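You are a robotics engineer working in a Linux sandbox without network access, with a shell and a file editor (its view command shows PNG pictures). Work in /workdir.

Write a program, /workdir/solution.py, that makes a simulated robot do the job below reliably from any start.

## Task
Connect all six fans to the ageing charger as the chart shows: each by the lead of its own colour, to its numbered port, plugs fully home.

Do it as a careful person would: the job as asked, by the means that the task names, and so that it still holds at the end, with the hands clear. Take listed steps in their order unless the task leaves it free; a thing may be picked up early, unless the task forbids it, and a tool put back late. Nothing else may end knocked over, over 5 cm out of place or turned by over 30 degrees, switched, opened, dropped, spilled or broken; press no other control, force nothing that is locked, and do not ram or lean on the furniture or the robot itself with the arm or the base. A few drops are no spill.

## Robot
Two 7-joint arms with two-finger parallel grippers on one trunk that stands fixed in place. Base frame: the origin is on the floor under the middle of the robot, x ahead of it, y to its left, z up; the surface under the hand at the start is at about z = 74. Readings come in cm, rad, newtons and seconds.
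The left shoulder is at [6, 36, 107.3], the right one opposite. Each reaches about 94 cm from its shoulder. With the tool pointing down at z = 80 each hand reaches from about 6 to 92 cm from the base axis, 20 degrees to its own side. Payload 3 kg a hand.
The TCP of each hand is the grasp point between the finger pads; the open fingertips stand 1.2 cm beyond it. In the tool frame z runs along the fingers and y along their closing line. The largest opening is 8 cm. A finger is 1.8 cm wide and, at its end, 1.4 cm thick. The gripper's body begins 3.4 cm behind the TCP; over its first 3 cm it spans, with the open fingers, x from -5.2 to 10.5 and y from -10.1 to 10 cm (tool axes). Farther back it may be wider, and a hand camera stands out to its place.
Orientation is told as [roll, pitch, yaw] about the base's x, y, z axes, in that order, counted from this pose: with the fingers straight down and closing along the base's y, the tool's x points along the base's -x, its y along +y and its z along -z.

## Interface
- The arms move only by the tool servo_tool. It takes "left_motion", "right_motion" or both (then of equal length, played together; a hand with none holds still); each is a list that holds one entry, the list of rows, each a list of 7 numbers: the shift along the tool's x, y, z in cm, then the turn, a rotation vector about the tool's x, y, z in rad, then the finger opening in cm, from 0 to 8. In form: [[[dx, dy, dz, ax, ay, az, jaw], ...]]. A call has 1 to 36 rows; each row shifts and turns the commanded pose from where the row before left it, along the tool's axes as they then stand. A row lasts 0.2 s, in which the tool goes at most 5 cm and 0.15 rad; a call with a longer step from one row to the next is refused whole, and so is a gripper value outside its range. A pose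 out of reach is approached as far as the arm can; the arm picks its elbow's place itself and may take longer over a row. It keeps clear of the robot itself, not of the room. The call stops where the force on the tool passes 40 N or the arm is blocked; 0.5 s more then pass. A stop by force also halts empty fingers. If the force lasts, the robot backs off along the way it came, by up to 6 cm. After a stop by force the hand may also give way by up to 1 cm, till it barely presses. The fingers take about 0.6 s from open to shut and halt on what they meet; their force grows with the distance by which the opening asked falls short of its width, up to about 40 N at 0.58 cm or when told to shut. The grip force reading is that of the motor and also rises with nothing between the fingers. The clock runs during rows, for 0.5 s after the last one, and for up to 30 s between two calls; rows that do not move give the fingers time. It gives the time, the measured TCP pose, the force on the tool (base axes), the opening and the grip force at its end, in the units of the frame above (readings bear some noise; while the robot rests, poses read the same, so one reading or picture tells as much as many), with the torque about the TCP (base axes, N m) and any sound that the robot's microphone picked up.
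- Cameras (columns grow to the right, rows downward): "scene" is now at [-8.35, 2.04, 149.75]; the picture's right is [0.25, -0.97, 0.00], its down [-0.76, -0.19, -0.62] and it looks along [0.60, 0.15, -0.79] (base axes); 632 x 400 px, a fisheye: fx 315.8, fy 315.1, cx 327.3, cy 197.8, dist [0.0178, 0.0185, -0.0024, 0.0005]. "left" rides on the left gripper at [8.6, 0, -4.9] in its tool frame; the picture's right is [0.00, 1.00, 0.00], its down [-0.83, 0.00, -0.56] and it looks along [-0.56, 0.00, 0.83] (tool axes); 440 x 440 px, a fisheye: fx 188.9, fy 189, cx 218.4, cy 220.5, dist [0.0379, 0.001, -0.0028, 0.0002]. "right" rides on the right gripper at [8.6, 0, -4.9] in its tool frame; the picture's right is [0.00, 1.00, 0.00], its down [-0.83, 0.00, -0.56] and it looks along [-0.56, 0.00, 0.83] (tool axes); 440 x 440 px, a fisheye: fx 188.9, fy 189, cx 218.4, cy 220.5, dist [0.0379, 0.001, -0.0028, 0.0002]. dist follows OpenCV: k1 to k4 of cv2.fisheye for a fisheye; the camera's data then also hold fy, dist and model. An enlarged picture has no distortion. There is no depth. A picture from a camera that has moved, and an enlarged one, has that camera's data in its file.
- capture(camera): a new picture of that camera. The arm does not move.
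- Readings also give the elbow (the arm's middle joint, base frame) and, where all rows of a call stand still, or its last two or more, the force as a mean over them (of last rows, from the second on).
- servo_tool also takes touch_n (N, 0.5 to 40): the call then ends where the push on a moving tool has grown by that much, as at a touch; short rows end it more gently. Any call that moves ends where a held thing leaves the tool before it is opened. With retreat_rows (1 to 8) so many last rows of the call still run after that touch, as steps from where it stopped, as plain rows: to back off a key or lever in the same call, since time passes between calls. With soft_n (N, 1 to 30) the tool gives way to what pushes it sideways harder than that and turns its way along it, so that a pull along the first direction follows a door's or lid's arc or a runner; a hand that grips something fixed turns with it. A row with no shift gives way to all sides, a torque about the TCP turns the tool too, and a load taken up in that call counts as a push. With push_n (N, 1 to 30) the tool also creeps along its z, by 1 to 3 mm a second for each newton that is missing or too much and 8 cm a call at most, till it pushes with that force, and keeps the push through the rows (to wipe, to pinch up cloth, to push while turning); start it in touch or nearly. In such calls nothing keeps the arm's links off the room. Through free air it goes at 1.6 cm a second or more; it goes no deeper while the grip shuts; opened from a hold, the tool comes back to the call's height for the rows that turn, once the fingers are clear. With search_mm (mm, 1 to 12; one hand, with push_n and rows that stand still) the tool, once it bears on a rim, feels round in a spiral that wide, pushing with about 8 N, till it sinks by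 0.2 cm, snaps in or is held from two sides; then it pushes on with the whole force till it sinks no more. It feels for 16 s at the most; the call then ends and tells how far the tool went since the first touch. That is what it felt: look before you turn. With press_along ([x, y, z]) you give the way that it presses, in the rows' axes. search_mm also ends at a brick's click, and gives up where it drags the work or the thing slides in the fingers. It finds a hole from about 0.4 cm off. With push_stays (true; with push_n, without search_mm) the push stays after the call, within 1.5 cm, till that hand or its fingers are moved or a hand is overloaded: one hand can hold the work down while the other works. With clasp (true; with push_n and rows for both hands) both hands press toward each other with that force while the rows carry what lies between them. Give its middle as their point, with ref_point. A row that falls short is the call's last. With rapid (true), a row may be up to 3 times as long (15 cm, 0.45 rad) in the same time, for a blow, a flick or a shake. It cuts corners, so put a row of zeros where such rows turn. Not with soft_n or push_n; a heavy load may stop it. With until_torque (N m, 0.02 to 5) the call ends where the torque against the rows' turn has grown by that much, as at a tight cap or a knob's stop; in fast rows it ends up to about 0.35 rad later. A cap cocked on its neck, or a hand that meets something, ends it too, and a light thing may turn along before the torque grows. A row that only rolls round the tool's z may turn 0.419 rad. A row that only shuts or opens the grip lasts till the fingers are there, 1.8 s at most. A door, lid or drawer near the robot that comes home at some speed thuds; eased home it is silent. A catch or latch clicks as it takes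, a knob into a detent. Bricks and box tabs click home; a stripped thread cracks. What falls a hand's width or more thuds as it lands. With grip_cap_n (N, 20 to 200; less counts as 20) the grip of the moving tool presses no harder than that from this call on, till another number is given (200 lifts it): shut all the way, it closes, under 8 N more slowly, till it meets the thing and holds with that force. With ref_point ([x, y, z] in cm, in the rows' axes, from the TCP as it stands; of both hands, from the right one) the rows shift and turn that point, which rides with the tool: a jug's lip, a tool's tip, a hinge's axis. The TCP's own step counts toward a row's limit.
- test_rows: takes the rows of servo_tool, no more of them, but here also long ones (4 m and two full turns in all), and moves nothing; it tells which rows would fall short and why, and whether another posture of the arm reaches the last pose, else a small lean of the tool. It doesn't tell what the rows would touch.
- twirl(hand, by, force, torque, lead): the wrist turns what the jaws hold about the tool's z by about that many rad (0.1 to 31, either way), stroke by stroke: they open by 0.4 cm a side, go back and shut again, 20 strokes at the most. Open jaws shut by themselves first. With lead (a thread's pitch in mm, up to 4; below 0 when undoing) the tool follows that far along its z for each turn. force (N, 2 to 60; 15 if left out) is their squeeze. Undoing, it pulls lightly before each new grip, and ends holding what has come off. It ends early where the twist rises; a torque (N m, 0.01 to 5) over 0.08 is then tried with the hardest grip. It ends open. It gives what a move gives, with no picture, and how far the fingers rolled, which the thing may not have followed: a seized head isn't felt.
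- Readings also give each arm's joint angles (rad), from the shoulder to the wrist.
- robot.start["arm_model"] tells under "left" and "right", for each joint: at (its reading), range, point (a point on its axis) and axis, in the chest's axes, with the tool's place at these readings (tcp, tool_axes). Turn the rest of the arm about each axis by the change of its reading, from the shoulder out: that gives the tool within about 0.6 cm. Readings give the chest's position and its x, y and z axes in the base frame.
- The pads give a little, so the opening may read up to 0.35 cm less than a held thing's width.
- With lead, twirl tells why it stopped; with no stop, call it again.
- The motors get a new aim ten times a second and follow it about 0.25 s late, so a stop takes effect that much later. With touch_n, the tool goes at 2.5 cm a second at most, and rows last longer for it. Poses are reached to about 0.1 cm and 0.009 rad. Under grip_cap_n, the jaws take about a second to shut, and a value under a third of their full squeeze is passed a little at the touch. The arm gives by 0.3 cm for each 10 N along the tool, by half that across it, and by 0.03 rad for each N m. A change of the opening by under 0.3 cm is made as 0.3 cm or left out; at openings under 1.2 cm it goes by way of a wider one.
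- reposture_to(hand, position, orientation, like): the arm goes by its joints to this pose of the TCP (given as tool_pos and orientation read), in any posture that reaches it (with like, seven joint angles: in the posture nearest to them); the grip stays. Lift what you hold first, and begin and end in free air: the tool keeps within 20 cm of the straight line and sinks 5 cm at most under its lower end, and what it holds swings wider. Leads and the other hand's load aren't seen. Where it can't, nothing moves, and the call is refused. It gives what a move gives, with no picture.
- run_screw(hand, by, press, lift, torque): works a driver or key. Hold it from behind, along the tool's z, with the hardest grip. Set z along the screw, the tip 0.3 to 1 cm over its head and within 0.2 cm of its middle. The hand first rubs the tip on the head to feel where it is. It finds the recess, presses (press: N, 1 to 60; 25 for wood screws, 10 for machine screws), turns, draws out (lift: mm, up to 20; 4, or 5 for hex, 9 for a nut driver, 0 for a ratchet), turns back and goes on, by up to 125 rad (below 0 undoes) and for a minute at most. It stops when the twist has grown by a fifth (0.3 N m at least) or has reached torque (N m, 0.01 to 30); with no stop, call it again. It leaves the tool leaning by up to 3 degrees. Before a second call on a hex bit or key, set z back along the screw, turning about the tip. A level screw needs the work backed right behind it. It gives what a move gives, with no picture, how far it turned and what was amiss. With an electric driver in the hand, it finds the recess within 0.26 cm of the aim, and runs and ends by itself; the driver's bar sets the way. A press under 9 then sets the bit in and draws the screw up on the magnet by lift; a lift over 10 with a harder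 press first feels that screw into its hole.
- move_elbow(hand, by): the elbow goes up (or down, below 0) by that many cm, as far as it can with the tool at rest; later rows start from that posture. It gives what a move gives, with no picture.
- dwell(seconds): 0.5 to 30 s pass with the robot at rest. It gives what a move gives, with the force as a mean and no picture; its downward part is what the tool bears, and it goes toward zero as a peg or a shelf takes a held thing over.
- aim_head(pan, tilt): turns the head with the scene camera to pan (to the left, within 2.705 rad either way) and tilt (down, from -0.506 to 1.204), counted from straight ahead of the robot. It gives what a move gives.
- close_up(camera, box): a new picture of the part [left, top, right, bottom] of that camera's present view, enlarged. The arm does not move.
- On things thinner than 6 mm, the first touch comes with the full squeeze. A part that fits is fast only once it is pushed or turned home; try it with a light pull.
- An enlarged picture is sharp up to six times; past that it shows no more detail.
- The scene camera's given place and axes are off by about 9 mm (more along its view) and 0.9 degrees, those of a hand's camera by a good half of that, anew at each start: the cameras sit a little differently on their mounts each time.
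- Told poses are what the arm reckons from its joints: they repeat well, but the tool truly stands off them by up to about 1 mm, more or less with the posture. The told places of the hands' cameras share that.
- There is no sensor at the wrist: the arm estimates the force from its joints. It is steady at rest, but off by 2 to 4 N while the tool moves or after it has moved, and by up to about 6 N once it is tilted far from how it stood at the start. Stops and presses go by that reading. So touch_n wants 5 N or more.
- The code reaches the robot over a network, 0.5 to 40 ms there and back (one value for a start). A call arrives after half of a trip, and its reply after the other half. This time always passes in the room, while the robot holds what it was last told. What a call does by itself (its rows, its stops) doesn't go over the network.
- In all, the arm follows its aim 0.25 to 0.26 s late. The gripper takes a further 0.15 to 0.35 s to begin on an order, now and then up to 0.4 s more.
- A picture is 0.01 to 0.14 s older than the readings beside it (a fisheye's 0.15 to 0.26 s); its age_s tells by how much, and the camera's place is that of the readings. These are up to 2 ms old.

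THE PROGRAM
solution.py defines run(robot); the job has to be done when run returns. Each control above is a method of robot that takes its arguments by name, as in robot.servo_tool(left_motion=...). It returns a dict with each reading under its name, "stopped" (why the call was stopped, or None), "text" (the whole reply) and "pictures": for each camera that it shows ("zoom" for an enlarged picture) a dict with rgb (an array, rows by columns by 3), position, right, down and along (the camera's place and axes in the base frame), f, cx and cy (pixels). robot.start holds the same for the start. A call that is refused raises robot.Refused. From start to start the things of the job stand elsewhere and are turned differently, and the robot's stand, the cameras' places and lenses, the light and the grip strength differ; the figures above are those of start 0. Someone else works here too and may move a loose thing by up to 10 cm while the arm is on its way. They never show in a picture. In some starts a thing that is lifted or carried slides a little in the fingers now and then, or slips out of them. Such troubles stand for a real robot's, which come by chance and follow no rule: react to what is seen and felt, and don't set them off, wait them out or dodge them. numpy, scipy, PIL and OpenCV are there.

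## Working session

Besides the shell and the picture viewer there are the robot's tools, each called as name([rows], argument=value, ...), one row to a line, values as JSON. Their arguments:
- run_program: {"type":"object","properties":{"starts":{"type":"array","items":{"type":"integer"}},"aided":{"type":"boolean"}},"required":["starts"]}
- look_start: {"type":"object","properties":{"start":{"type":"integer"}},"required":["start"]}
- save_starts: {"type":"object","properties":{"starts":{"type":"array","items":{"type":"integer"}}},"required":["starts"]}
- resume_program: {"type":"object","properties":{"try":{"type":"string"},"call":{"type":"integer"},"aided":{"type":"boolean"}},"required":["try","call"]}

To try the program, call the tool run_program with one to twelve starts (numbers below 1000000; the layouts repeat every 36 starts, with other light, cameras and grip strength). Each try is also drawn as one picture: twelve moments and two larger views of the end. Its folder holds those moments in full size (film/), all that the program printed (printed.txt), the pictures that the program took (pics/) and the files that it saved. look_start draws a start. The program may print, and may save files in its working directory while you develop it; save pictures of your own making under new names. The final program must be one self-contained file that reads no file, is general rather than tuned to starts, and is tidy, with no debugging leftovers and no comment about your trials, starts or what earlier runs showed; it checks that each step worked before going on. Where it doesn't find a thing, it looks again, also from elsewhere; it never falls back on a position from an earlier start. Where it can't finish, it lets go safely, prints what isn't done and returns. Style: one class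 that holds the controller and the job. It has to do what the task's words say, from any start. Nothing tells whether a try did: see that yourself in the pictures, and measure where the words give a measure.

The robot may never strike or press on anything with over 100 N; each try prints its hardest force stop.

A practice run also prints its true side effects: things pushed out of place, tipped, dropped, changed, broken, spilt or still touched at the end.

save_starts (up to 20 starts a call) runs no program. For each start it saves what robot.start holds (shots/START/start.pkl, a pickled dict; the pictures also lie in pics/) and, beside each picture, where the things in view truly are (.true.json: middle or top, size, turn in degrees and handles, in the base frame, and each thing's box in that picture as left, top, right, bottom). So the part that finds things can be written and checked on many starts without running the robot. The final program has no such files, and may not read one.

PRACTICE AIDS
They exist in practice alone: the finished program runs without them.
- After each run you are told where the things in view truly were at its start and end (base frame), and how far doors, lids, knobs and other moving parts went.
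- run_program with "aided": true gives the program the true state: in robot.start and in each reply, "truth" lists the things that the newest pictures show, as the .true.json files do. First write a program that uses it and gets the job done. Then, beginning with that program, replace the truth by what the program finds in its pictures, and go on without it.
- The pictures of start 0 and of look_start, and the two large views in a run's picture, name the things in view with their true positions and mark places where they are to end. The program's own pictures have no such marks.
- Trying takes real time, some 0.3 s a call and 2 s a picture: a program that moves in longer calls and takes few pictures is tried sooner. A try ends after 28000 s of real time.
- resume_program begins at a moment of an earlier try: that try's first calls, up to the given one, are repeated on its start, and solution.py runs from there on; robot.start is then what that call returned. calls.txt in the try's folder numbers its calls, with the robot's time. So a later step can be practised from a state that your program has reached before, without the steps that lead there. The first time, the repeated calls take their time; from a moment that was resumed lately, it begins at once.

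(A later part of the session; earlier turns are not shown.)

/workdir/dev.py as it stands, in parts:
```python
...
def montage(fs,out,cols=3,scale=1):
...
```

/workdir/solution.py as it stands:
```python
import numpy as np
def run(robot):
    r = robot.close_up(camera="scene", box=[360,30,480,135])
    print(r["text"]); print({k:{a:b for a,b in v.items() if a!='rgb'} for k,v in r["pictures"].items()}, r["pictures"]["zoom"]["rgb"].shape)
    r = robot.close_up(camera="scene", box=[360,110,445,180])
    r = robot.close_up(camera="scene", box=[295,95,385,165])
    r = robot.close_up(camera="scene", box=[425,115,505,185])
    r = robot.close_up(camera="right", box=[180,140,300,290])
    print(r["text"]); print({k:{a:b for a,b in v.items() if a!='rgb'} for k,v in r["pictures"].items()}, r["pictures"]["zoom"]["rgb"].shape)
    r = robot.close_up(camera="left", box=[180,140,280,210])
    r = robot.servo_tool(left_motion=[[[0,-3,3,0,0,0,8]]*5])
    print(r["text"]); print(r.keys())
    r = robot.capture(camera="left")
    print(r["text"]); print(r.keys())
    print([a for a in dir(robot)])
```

```bash
cd /workdir; cat > base.py <<'EOF'
import numpy as np, cv2
from scipy.spatial.transform import Rotation as Rot
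np.set_printoptions(precision=3,suppress=True,linewidth=200)
DOWN=np.diag([-1.,1.,-1.])
def ori(yaw=0,pitch=0,roll=0): return Rot.from_euler('xyz',[roll,pitch,yaw]).as_matrix()@DOWN
class B:
    def __init__(s,robot):
        s.r=robot; s.st=robot.start; s.jaw={h:robot.start[h+'_grip_width'] for h in('left','right')}
    def pose(s,h):
        ro,pi,ya=s.st[h+'_orientation']
        return np.array(s.st[h+'_tool_pos']),ori(ya,pi,ro)
    def rows(s,h,targets,jaw=None,step=4.,turn=.12):
        p,R=s.pose(h); rows=[]
        if jaw is None: jaw=s.jaw[h]
        for q,Q in targets:
            q=np.array(q,float); Q=R if Q is None else Q
            w=Rot.from_matrix(R.T@Q).as_rotvec()
            n=max(1,int(np.ceil(max(np.linalg.norm(q-p)/step,np.linalg.norm(w)/turn))))
            d=(q-p)/n; dR=Rot.from_rotvec(w/n).as_matrix()
            for i in range(n):
                rows.append([*map(float,R.T@d),*map(float,w/n),float(jaw)]); R=R@dR
            p=q
        return rows
    def go(s,h,q,Q=None,jaw=None,step=4.,turn=.12,still=0,**k):
        if jaw is not None: s.jaw[h]=jaw
        rows=s.rows(h,[(q,Q)],jaw,step,turn)+[[0]*6+[s.jaw[h]]]*still
        while rows:
            s.st=s.r.servo_tool(**{h+'_motion':[rows[:36]]},**k); rows=rows[36:]
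            if s.st['stopped']: break
        s.show(h)
        return s.st
    def grip(s,h,jaw,**k):
        s.jaw[h]=jaw
        s.st=s.r.servo_tool(**{h+'_motion':[[[0]*6+[jaw]]]},**k); s.show(h)
    def show(s,h):
        t=s.st
        print(t['t'],h,t[h+'_tool_pos'],t[h+'_orientation'],'F',t[h+'_ft_force'],'M',t[h+'_moment'],'w',t[h+'_grip_width'],t[h+'_grip_force'],t['stopped'])
EOF
cat > body.py <<'EOF'
def run(robot):
    b=B(robot)
    b.go('left',[58,-1,84],ori())
    r=robot.capture(camera='left'); print([t['name'] for t in r['truth']['things']] if isinstance(r['truth'],dict) and 'things' in r['truth'] else r['truth'])
    b.go('left',[64,-1,79],ori(),jaw=1.6)
    robot.capture(camera='left')
    robot.close_up(camera='left',box=[160,230,280,350])
    robot.close_up(camera='left',box=[180,270,255,345])
    robot.close_up(camera='scene',box=[340,90,450,190])
    b.go('left',[64,18.5,80],ori(),jaw=4)
    robot.capture(camera='left')
    robot.close_up(camera='left',box=[160,230,280,350])
    b.go('left',[62,14,78],ori(),jaw=8)
    robot.capture(camera='left')
    robot.close_up(camera='left',box=[160,180,280,300])
    b.go('right',[60,-20,90],ori(yaw=0.6))
    robot.capture(camera='right')
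EOF
cat base.py body.py > solution.py
```

```text
(no output)
```

run_program(starts=[0], aided=true)

```text
start 0: the program ran to its end; ended at 9 s after 15 calls; force stops 0; side effects: none; picture: runs/004_start0/film.png
truly, at the start (base frame, cm): blue charge lead middle [46.4, 25.7, 74.2]; blue wide plug middle [60.2, 24.0, 74.4], turned -89.0 degrees; blue narrow plug middle [60.1, 28.0, 74.4], turned -89.0 degrees; yellow charge lead middle [46.9, 14.4, 74.2]; yellow wide plug middle [60.6, 11.9, 74.4], turned -92.0 degrees; yellow narrow plug middle [60.7, 15.9, 74.4], turned -92.0 degrees; green charge lead middle [44.9, -6.9, 74.3]; green wide plug middle [58.5, -1.9, 74.4], turned -66.0 degrees; green narrow plug middle [54.9, 1.6, 74.4], turned -70.0 degrees; purple charge lead middle [45.9, -8.0, 74.3]; purple wide plug middle [59.6, -7.9, 74.4], turned -85.0 degrees; purple narrow plug middle [59.4, -11.3, 74.4], turned -97.0 degrees; white charge lead middle [49.9, -28.9, 74.2]; white wide plug middle [60.7, -20.1, 74.4], turned -57.0 degrees; white narrow plug middle [62.8, -23.5, 74.4], turned -57.0 degrees; pink charge lead middle [42.7, -33.2, 74.4]
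truly, at the end (base frame, cm): blue charge lead middle [46.4, 25.7, 74.2]; blue wide plug middle [60.2, 24.0, 74.4], turned -89.0 degrees; blue narrow plug middle [60.1, 28.0, 74.4], turned -89.0 degrees; yellow charge lead middle [46.9, 14.4, 74.2]; yellow wide plug middle [60.6, 11.9, 74.4], turned -92.0 degrees; yellow narrow plug middle [60.7, 15.9, 74.4], turned -92.0 degrees; green charge lead middle [44.9, -6.9, 74.3]; green wide plug middle [58.5, -1.9, 74.4], turned -66.0 degrees; green narrow plug middle [54.9, 1.6, 74.4], turned -70.0 degrees; purple charge lead middle [45.9, -8.0, 74.3]; purple wide plug middle [59.6, -7.9, 74.4], turned -85.0 degrees; purple narrow plug middle [59.4, -11.3, 74.4], turned -97.0 degrees; white charge lead middle [49.9, -28.9, 74.2]; white wide plug middle [60.7, -20.1, 74.4], turned -57.0 degrees; white narrow plug middle [62.8, -23.5, 74.4], turned -57.0 degrees; pink charge lead middle [42.7, -33.2, 74.4]
size': [1.2, 0.7, 3.8], 'yaw': -89.0, 'tilt': 90, 'foot_top_z': [74.0, 74.7]}, {'name': 'yellow charge lead', 'centre': [46.9, 14.4, 74.2], 'corners': [[58.9, 16.0, 74.4], [36.5, 16.3, 74.2], [36.5, 13.2, 74.2], [58.5, 12.0, 74.4]], 'top_z': 74.4}, {'name': 'yellow wide plug', 'centre': [60.6, 11.9, 74.4], 'size': [1.6, 0.8, 4.3], 'yaw': -92.0, 'tilt': 90, 'foot_top_z': [74.0, 74.8]}, {'name': 'yellow narrow plug', 'centre': [60.7, 15.9, 74.4], 'size': [1.2, 0.7, 3.8], 'yaw': -92.0, 'tilt': 90, 'foot_top_z': [74.0, 74.7]}, {'name': 'green charge lead', 'centre': [44.9, -6.9, 74.3], 'corners': [[56.6, -2.7, 74.4], [53.2, 1.0, 74.4], [36.1, -12.1, 74.4], [37.6, -14.4, 74.2]], 'top_z': 74.6}, {'name': 'green wide plug', 'centre': [58.5, -1.9, 74.4], 'size': [1.6, 0.8, 4.3], 'yaw': -66.0, 'tilt': 90, 'foot_top_z': [74.0, 74.9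]}, {'name': 'green narrow plug', 'centre': [54.9, 1.6, 74.4], 'size': [1.2, 0.7, 3.8], 'yaw': -70.0, 'tilt': 90, 'foot_top_z': [74.0, 74.7]}, {'name': 'purple charge lead', 'centre': [45.9, -8.0, 74.3], 'corners': [[57.6, -8.1, 74.4], [35.7, -5.2, 74.2], [35.6, -7.8, 74.2], [57.6, -11.1, 74.4]], 'top_z': 74.6}, {'name': 'purple wide plug', 'centre': [59.6, -7.9, 74.4], 'size': [1.6, 0.8, 4.3], 'yaw': -85.0, 'tilt': 90, 'foot_top_z': [74.0, 74.8]}, {'name': 'purple narrow plug', 'centre': [59.4, -11.3, 74.4], 'size': [1.2, 0.7, 3.8], 'yaw': -97.0, 'tilt': 90, 'foot_top_z': [74.0, 74.7]}, {'name': 'white charge lead', 'centre': [49.9, -28.9, 74.2], 'corners': [[61.3, -24.5, 74.4], [58.9, -21.2, 74.4], [40.4, -32.8, 74.4], [42.2, -35.7, 74.6]], 'top_z': 74.6}, {'name': 'white wide plug', 'centre': [60.7, -20.1, 74.4], 'size': [1.6, 0.8, 4.3], 'yaw': -57.0, 'tilt': 90, 'foot_top_z': [74.0, 74.8]}, {'name': 'white narrow plug', 'centre': [62.8, -23.5, 74.4], 'size': [1.2, 0.7, 3.8], 'yaw': -57.0, 'tilt': 90, 'foot_top_z': [74.0, 74.7]}, {'name': 'pink charge lead', 'centre': [42.7, -33.2, 74.4], 'corners': [[54.4, -30.6, 74.4], [52.6, -26.5, 74.4], [32.9, -35.5, 74.2], [34.1, -38.6, 74.2]], 'top_z': 74.7}]
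3.5 left [63.95, -1.02, 78.92] [-0.002, -0.002, -0.002] F [-0.9, 0.5, 0.9] M [-0.04, -0.03, 0.09] w 1.65 0.0 None
5.9 left [64.03, 18.37, 80.09] [-0.002, -0.002, -0.002] F [0.1, 0.4, 0.7] M [-0.08, 0.07, -0.06] w 4.05 0.0 None
6.8 left [61.94, 14.03, 77.95] [0.002, 0.0, 0.005] F [-1.0, 0.7, 0.6] M [-0.1, -0.21, 0.04] w 8.0 0.1 None
8.5 right [59.95, -19.94, 90.04] [0.005, -0.002, 0.6] F [0.2, 0.4, 3.6] M [-0.17, -0.07, -0.01] w 8.0 0.0 None
```

```bash
cd /workdir; python3 -c "
from dev import *
import glob
fs=sorted(glob.glob('runs/004_start0/pics/*.png'))[3:]
print(fs)
montage(fs,'tmp/m.png',cols=4)
"
```

```text
['runs/004_start0/pics/002_left.png', 'runs/004_start0/pics/004_left.png', 'runs/004_start0/pics/005_zoom.png', 'runs/004_start0/pics/006_zoom.png', 'runs/004_start0/pics/007_zoom.png', 'runs/004_start0/pics/010_left.png', 'runs/004_start0/pics/011_zoom.png', 'runs/004_start0/pics/013_left.png', 'runs/004_start0/pics/014_zoom.png', 'runs/004_start0/pics/016_right.png']
```

View /workdir/tmp/m.png

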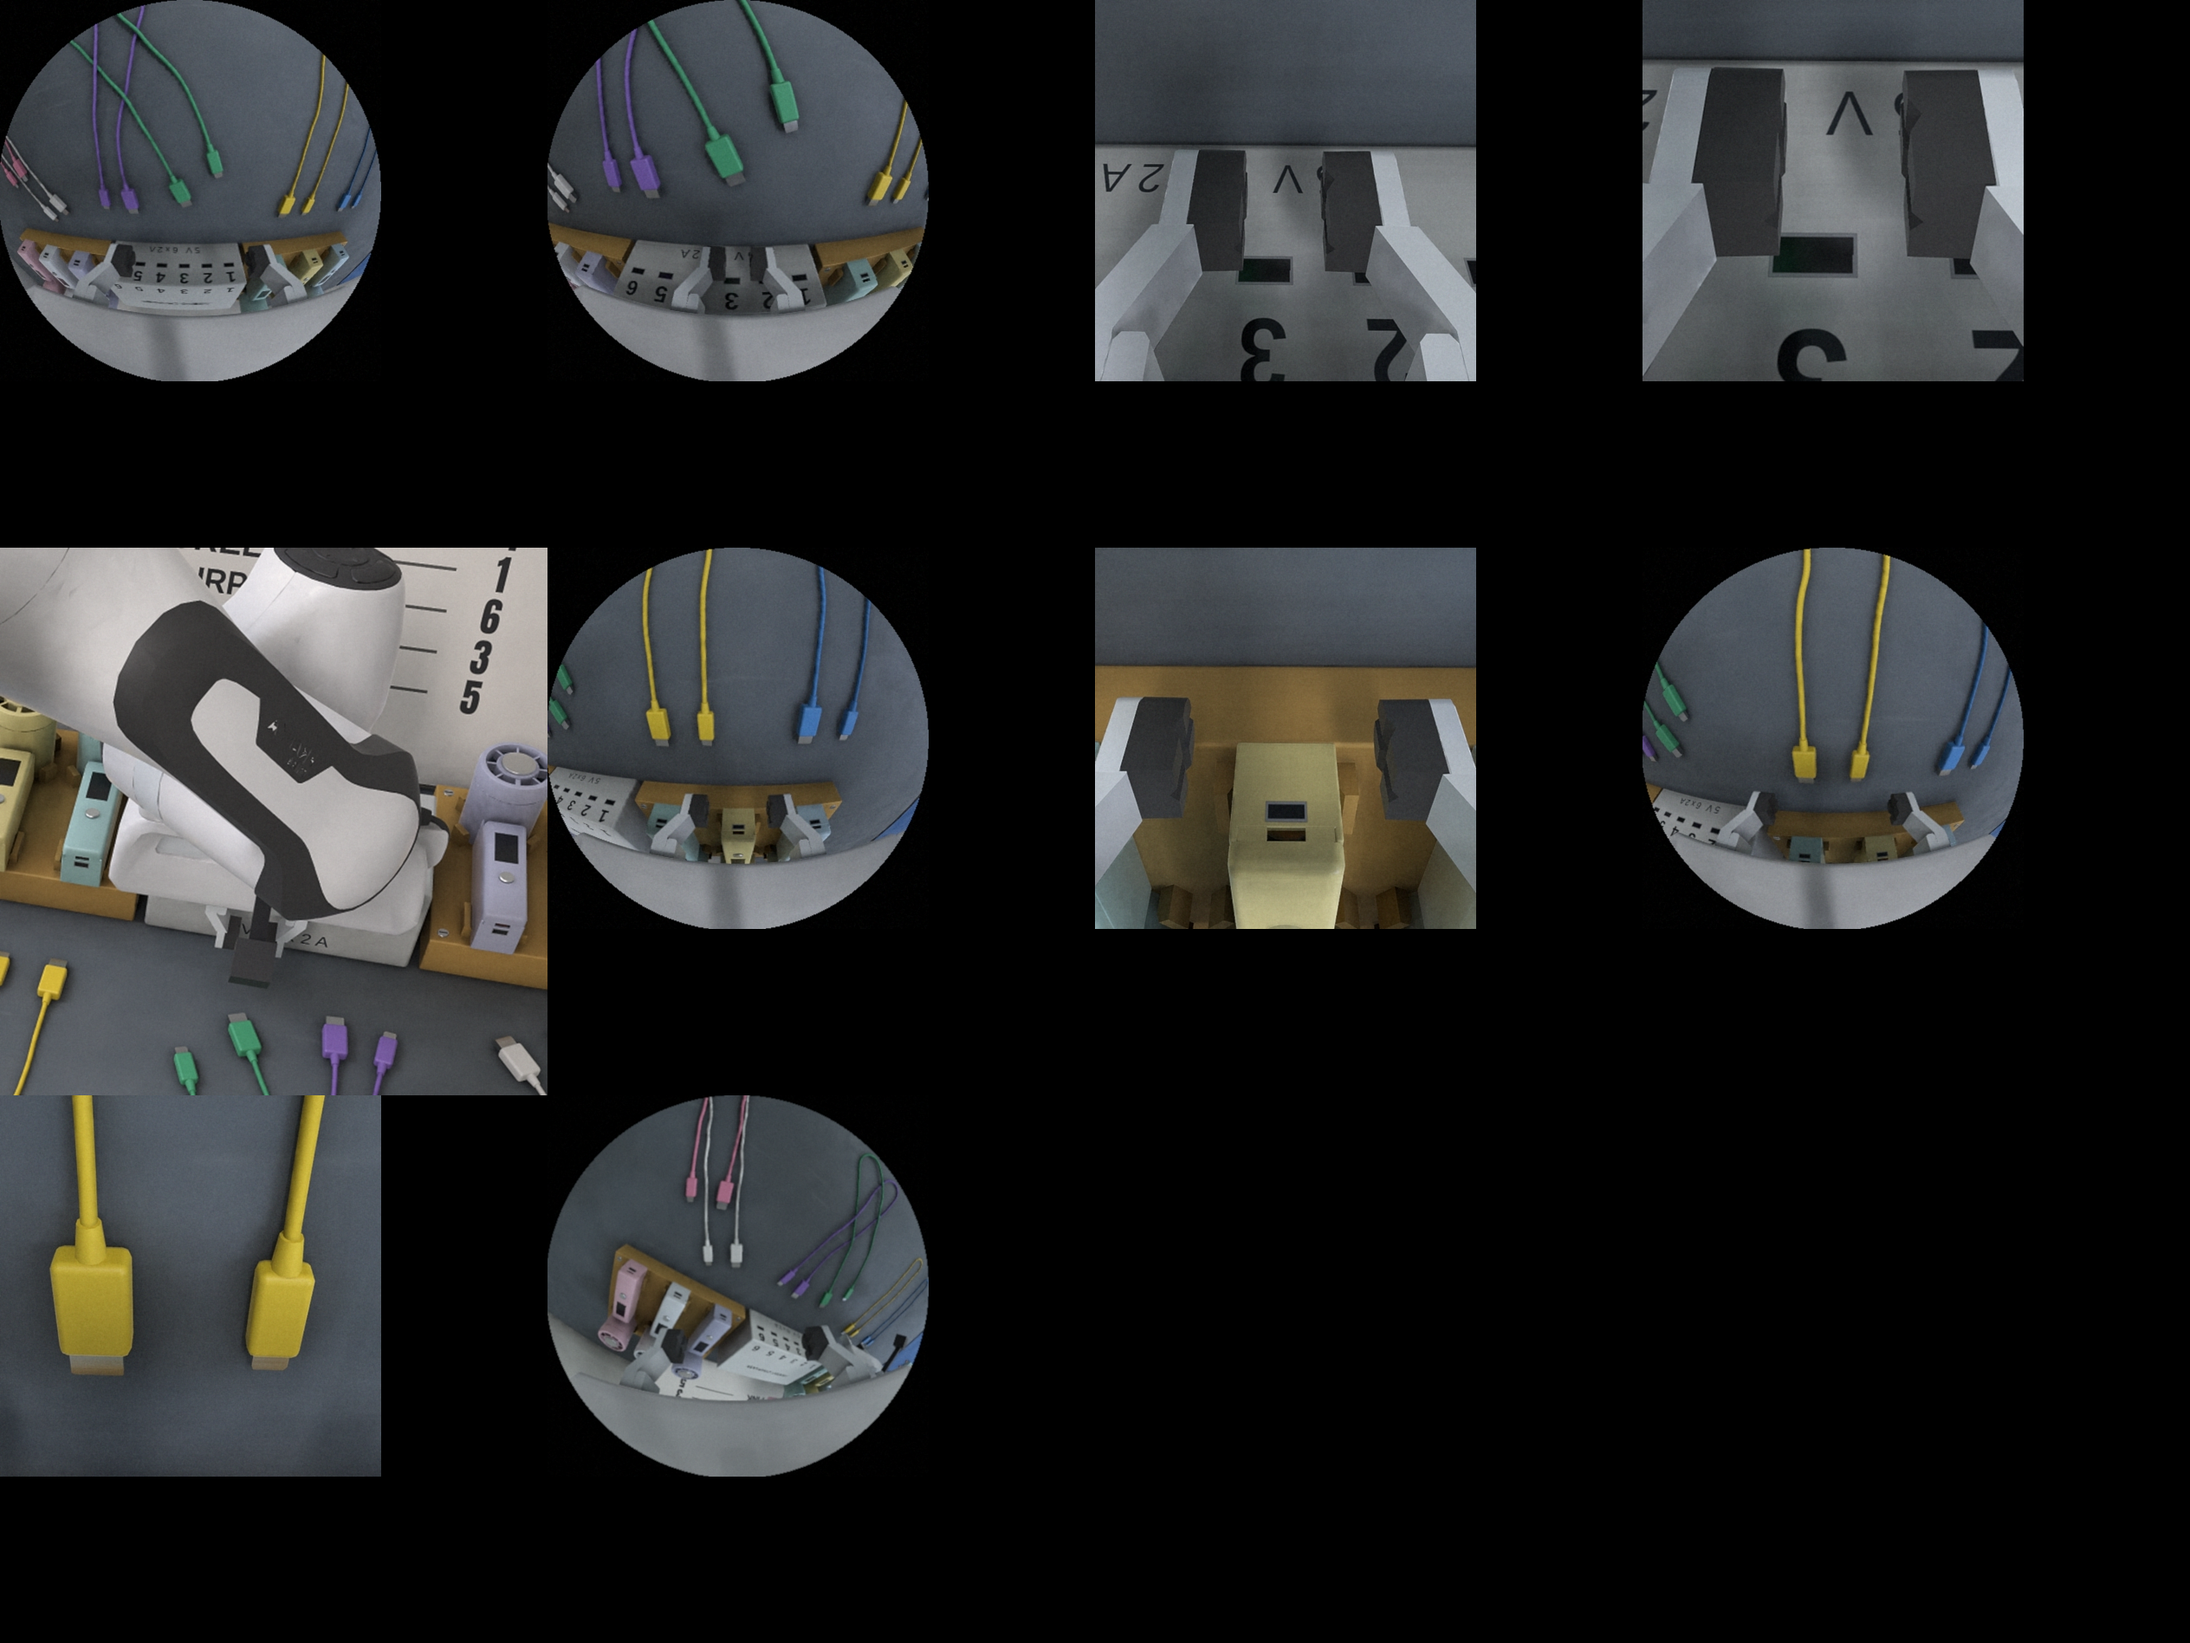

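```bash
cd /workdir; python3 -c "
from dev import *
P='runs/004_start0/pics/'
montage([P+'006_zoom.png',P+'011_zoom.png',P+'014_zoom.png',P+'005_zoom.png'],'tmp/m.png',cols=2,scale=2)
"; cat runs/004_start0/pics/006_zoom.json; echo; cat runs/004_start0/pics/011_zoom.json; echo;  cat runs/004_start0/pics/014_zoom.json; cat runs/004_start0/calls.txt; ls runs/004_start0/pics; head -c 600 runs/004_start0/printed.txt
```

```text
{"position": [55.35, -1.01, 83.81], "right": [-0.0004, 1.0, -0.002], "down": [0.8272, 0.0014, 0.5619], "along": [0.5619, -0.0015, -0.8272], "f": 877.0, "cx": 225.1, "cy": -234.7, "age_s": 0.185}
{"position": [55.39, 18.37, 84.98], "right": [0.0001, 1.0, -0.0015], "down": [0.827, 0.0008, 0.5623], "along": [0.5623, -0.0013, -0.827], "f": 564.3, "cx": 213.7, "cy": -28.5, "age_s": 0.211}
{"position": [53.33, 13.97, 82.85], "right": [-0.0075, 1.0, 0.0011], "down": [0.8277, 0.0056, 0.5612], "along": [0.5612, 0.0051, -0.8277], "f": 634.9, "cx": 213.7, "cy": 145.2, "age_s": 0.199}1 2.1 s servo_tool
2 2.1 s capture
3 3.5 s servo_tool
4 3.5 s capture
5 3.6 s close_up
6 3.6 s close_up
7 3.6 s close_up
8 5.9 s servo_tool
9 5.9 s capture
10 5.9 s close_up
11 6.8 s servo_tool
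12 6.8 s capture
13 6.8 s close_up
14 8.5 s servo_tool
15 8.5 s capture
000_left.json
000_left.png
000_right.json
000_right.png
000_scene.json
000_scene.png
002_left.json
002_left.png
004_left.json
004_left.png
005_zoom.json
005_zoom.png
006_zoom.json
006_zoom.png
007_zoom.json
007_zoom.png
010_left.json
010_left.png
011_zoom.json
011_zoom.png
013_left.json
013_left.png
014_zoom.json
014_zoom.png
016_right.json
016_right.png
2.1 left [58.03, -1.01, 84.0] [0.002, 0.0, 0.0] F [-1.9, -0.6, 1.6] M [0.01, -0.2, 0.08] w 8.0 0.2 None
[{'name': 'blue charge lead', 'centre': [46.4, 25.7, 74.2], 'corners': [[58.2, 24.0, 74.4], [58.3, 28.0, 74.4], [35.7, 27.0, 74.2], [35.8, 24.1, 74.2]], 'top_z': 74.4}, {'name': 'blue wide plug', 'centre': [60.2, 24.0, 74.4], 'size': [1.6, 0.8, 4.3], 'yaw': -89.0, 'tilt': 90, 'foot_top_z': [74.0, 74.8]}, {'name': 'blue narrow plug', 'centre': [60.1, 28.0, 74.4], 'size': [1.2, 0.7, 3.8], 'yaw': -89.0, 'tilt': 90, 'foot_top_z': [74.0, 74.7]}, {'name': 'yellow charge lead', 'centre': [46.9, 14.
```

View /workdir/tmp/m.png

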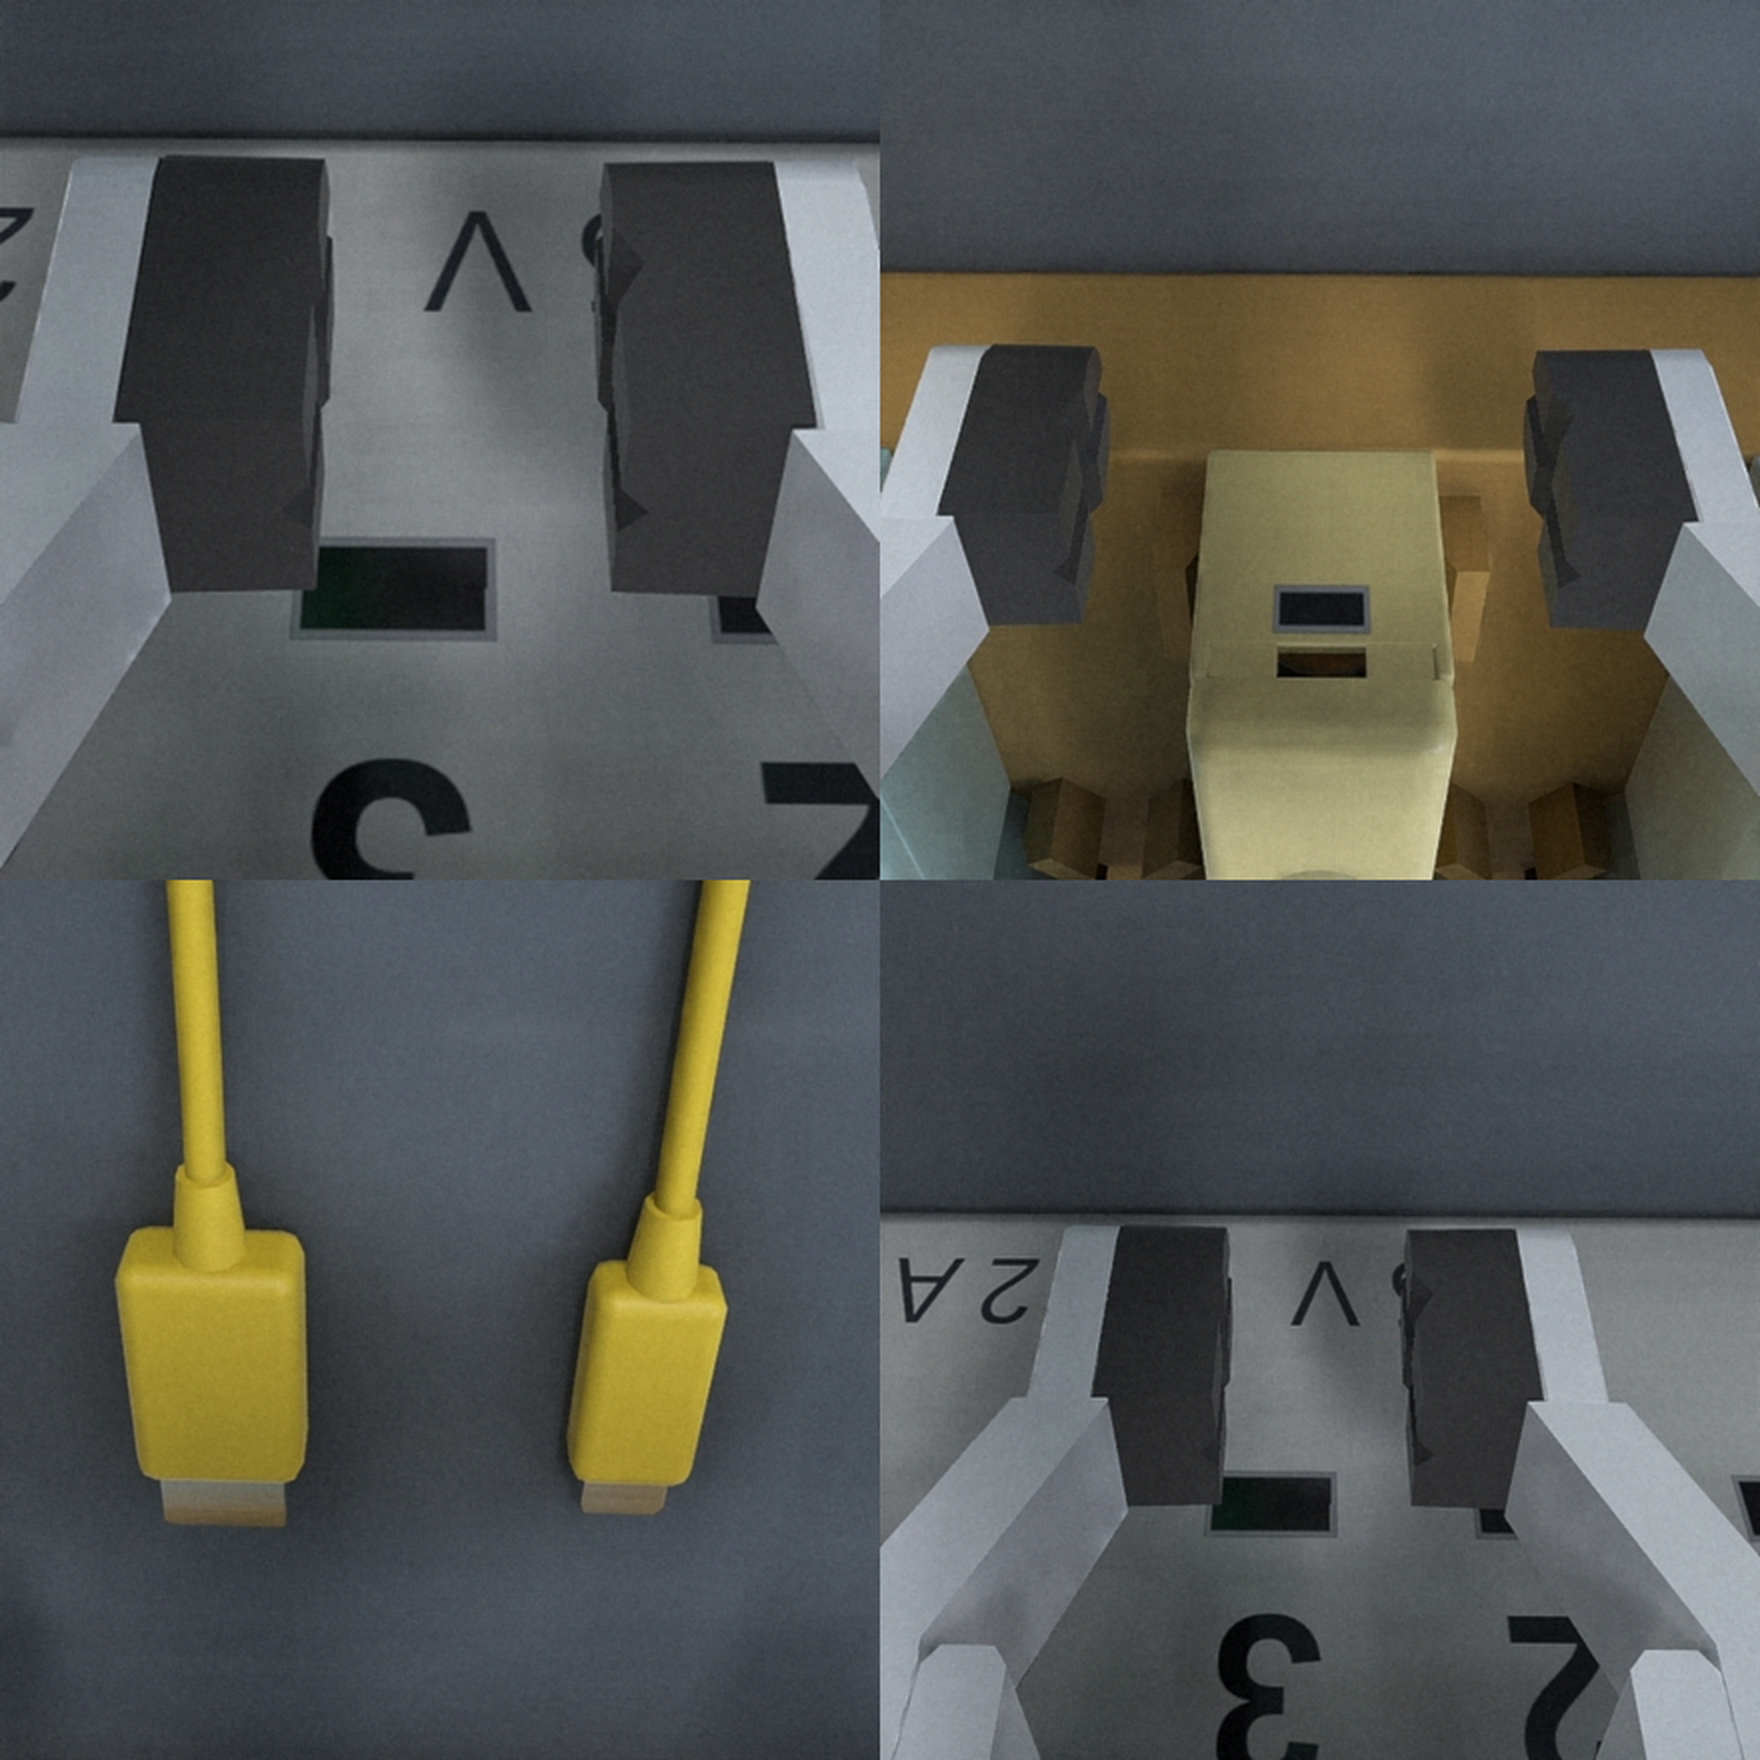

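```bash
cd /workdir; cat >> base.py <<'EOF'
    def cam(s,h):
        p0=s.r.start['pictures'][h]
        ro,pi,ya=s.r.start[h+'_orientation']; R0=ori(ya,pi,ro); t0=np.array(s.r.start[h+'_tool_pos'])
        C=R0.T@np.array([p0['right'],p0['down'],p0['along']]).T; c=R0.T@(p0['position']-t0)
        p,R=s.pose(h)
        return p+R@c,R@C,p0
    def zoom(s,h,X,half):
        c,C,p0=s.cam(h)
        d=C.T@(np.array(X,float)-c); r=np.hypot(d[0],d[1]); th=np.arctan2(r,d[2]); k=p0['dist']
        td=th*(1+k[0]*th**2+k[1]*th**4+k[2]*th**6+k[3]*th**8)
        u=p0['cx']+p0['f']*td*d[0]/r; v=p0['cy']+p0['fy']*td*d[1]/r
        a=half/np.linalg.norm(d)*p0['f']
        return s.r.close_up(camera=h,box=[int(u-a),int(v-a),int(u+a),int(v+a)])['pictures']['zoom']
EOF
cat > body.py <<'EOF'
import pickle
def run(robot):
    b=B(robot)
    log=[]
    b.go('right',[50,-45,105],ori())
    def shot(X,half):
        p=b.zoom('left',X,half); log.append((dict(b.st,pictures=None,truth=None),p))
    C=[69.3,-2.9,77.7]
    b.go('left',[62,-3,84],ori(),still=3); shot(C,10)
    b.st=robot.dwell(seconds=1); b.show('left')
    for q,o in [([62,-3,80],ori()),([65,1,80],ori()),([65,-7,80],ori()),([61,0,84],ori(yaw=-.5)),([61,-6,84],ori(yaw=.5)),([62,-3,84],ori(pitch=-.4)),([62,-3,86],ori(pitch=-.3,roll=.3))]:
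        b.go('left',q,o,still=3); shot(C,9)
    for y in (11.4,18.6,25.8):
        b.go('left',[64,y,81],ori(),still=3); shot([69.3,y,78.4],3)
    b.go('left',[62,18.6,81],ori(),still=3); shot([69.3,18.6,78.4],10)
    b.go('left',[64,16,80],ori(yaw=.3),still=3); shot([69.3,18.6,78.4],3)
    b.go('left',[64,21,84],ori(yaw=-.3),still=3); shot([69.3,18.6,78.4],3)
    b.go('left',[66,14,83],ori(),still=3); shot([60.6,13.9,74.4],3.5)
    b.go('left',[69,14,92],ori(),still=3); shot([60.6,13.9,74.4],3.5)
    b.go('left',[60,12,82],ori(yaw=-1.2),still=3); shot([60.6,13.9,74.4],3.5)
    b.go('left',[58,14,83],ori(yaw=-1.2),still=3)
    robot.capture(camera='left')
    pickle.dump(log,open('log.pkl','wb'))
EOF
cat base.py body.py > solution.py
```

```text
(no output)
```

run_program(starts=[0])

```text
start 0: the program ran to its end; ended at 38 s after 38 calls; force stops 0; side effects: none; picture: runs/005_start0/film.png
truly, at the start (base frame, cm): blue charge lead middle [46.4, 25.7, 74.2]; blue wide plug middle [60.2, 24.0, 74.4], turned -89.0 degrees; blue narrow plug middle [60.1, 28.0, 74.4], turned -89.0 degrees; yellow charge lead middle [46.9, 14.4, 74.2]; yellow wide plug middle [60.6, 11.9, 74.4], turned -92.0 degrees; yellow narrow plug middle [60.7, 15.9, 74.4], turned -92.0 degrees; green charge lead middle [44.9, -6.9, 74.3]; green wide plug middle [58.5, -1.9, 74.4], turned -66.0 degrees; green narrow plug middle [54.9, 1.6, 74.4], turned -70.0 degrees; purple charge lead middle [45.9, -8.0, 74.3]; purple wide plug middle [59.6, -7.9, 74.4], turned -85.0 degrees; purple narrow plug middle [59.4, -11.3, 74.4], turned -97.0 degrees; white charge lead middle [49.9, -28.9, 74.2]; white wide plug middle [60.7, -20.1, 74.4], turned -57.0 degrees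; white narrow plug middle [62.8, -23.5, 74.4], turned -57.0 degrees; pink charge lead middle [42.7, -33.2, 74.4]
truly, at the end (base frame, cm): blue charge lead middle [46.4, 25.7, 74.2]; blue wide plug middle [60.2, 24.0, 74.4], turned -89.0 degrees; blue narrow plug middle [60.1, 28.0, 74.4], turned -89.0 degrees; yellow charge lead middle [46.9, 14.4, 74.2]; yellow wide plug middle [60.6, 11.9, 74.4], turned -92.0 degrees; yellow narrow plug middle [60.7, 15.9, 74.4], turned -92.0 degrees; green charge lead middle [44.9, -6.9, 74.3]; green wide plug middle [58.5, -1.9, 74.4], turned -66.0 degrees; green narrow plug middle [54.9, 1.6, 74.4], turned -70.0 degrees; purple charge lead middle [45.9, -8.0, 74.3]; purple wide plug middle [59.6, -7.9, 74.4], turned -85.0 degrees; purple narrow plug middle [59.4, -11.3, 74.4], turned -97.0 degrees; white charge lead middle [49.9, -28.9, 74.2]; white wide plug middle [60.7, -20.1, 74.4], turned -57.0 degrees; white narrow plug middle [62.8, -23.5, 74.4], turned -57.0 degrees; pink charge lead middle [42.7, -33.2, 74.4]
1.3 right [49.93, -45.07, 105.03] [0.002, 0.0, 0.0] F [0.1, 2.1, 2.3] M [-0.18, 0.02, -0.06] w 8.0 0.1 None
4.2 left [61.97, -3.06, 84.01] [0.0, 0.0, 0.0] F [-1.0, -0.4, 0.9] M [0.03, -0.13, -0.17] w 8.0 0.2 None
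5.7 left [61.96, -3.06, 84.02] [0.0, 0.0, 0.0] F [-0.8, -0.3, 0.7] M [0.02, -0.11, -0.16] w 8.0 0.0 None
7.2 left [62.05, -3.01, 79.97] [0.0, 0.0, 0.0] F [-0.5, -0.5, 1.4] M [-0.07, -0.14, 0.06] w 8.0 0.1 None
8.8 left [64.99, 1.01, 80.01] [0.0, 0.0, 0.0] F [-2.4, -0.6, 0.6] M [0.03, -0.35, -0.18] w 8.0 0.2 None
10.5 left [64.99, -7.06, 80.05] [0.0, 0.0, 0.0] F [-1.0, 0.7, 0.4] M [-0.06, -0.01, -0.03] w 8.0 0.0 None
12.6 left [61.02, 0.02, 83.98] [0.004, -0.002, -0.499] F [0.4, -1.1, 0.9] M [0.18, 0.02, -0.07] w 8.0 0.1 None
15.5 left [60.95, -5.96, 84.0] [0.002, 0.003, 0.501] F [-1.5, 0.4, -1.0] M [-0.01, 0.03, -0.1] w 8.0 0.0 None
17.8 left [61.95, -2.98, 84.05] [-0.004, -0.396, -0.002] F [-0.2, -0.6, 0.5] M [0.02, -0.02, 0.01] w 8.0 0.1 None
19.6 left [62.07, -3.0, 85.94] [0.298, -0.307, 0.0] F [0.7, -0.8, 0.6] M [-0.04, 0.24, 0.08] w 8.0 0.1 None
21.5 left [64.0, 11.4, 81.07] [0.0, 0.005, 0.0] F [-0.4, -0.5, -0.1] M [-0.05, -0.07, 0.01] w 8.0 0.0 None
23.0 left [63.98, 18.55, 80.96] [0.005, -0.005, -0.002] F [-1.1, 0.2, 1.1] M [-0.01, -0.07, -0.04] w 8.0 0.0 None
24.5 left [63.98, 25.87, 80.99] [-0.004, 0.002, 0.005] F [-0.6, -0.5, 1.4] M [0.07, -0.01, -0.06] w 8.0 0.0 None
26.0 left [61.94, 18.54, 81.0] [0.002, 0.005, -0.002] F [0.4, 0.3, 1.0] M [0.0, 0.11, 0.06] w 8.0 0.0 None
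27.7 left [64.06, 16.04, 79.99] [-0.007, -0.002, 0.302] F [-1.2, 0.7, -0.1] M [-0.28, -0.27, -0.18] w 8.0 0.1 None
30.1 left [64.06, 20.98, 84.03] [0.005, 0.003, -0.3] F [-0.6, 0.2, 0.1] M [0.0, -0.06, -0.1] w 8.0 0.2 None
31.8 left [65.91, 13.99, 82.98] [-0.002, 0.002, -0.002] F [-0.7, 0.6, 0.5] M [0.08, -0.16, -0.01] w 8.0 0.0 None
33.5 left [68.98, 14.0, 92.08] [0.0, -0.009, -0.002] F [-1.8, -0.6, -0.1] M [0.07, -0.24, -0.06] w 8.0 0.0 None
36.6 left [59.96, 11.98, 81.99] [-0.005, 0.005, -1.194] F [1.5, 0.0, 1.4] M [0.14, 0.26, -0.12] w 8.0 0.0 None
37.9 left [58.0, 13.93, 83.01] [0.002, -0.004, -1.202] F [0.2, -0.5, 0.6] M [-0.08, -0.11, -0.15] w 8.0 0.1 None
```

```bash
cd /workdir; d=$(ls -d runs/* | tail -1); ls $d; python3 -c "
from dev import *
import glob
fs=sorted(glob.glob('$d/pics/*zoom.png'))
montage(fs,'tmp/m.png',cols=5)
"
```

```text
calls.txt
film
film.png
log.pkl
pics
printed.txt
solution.py
```

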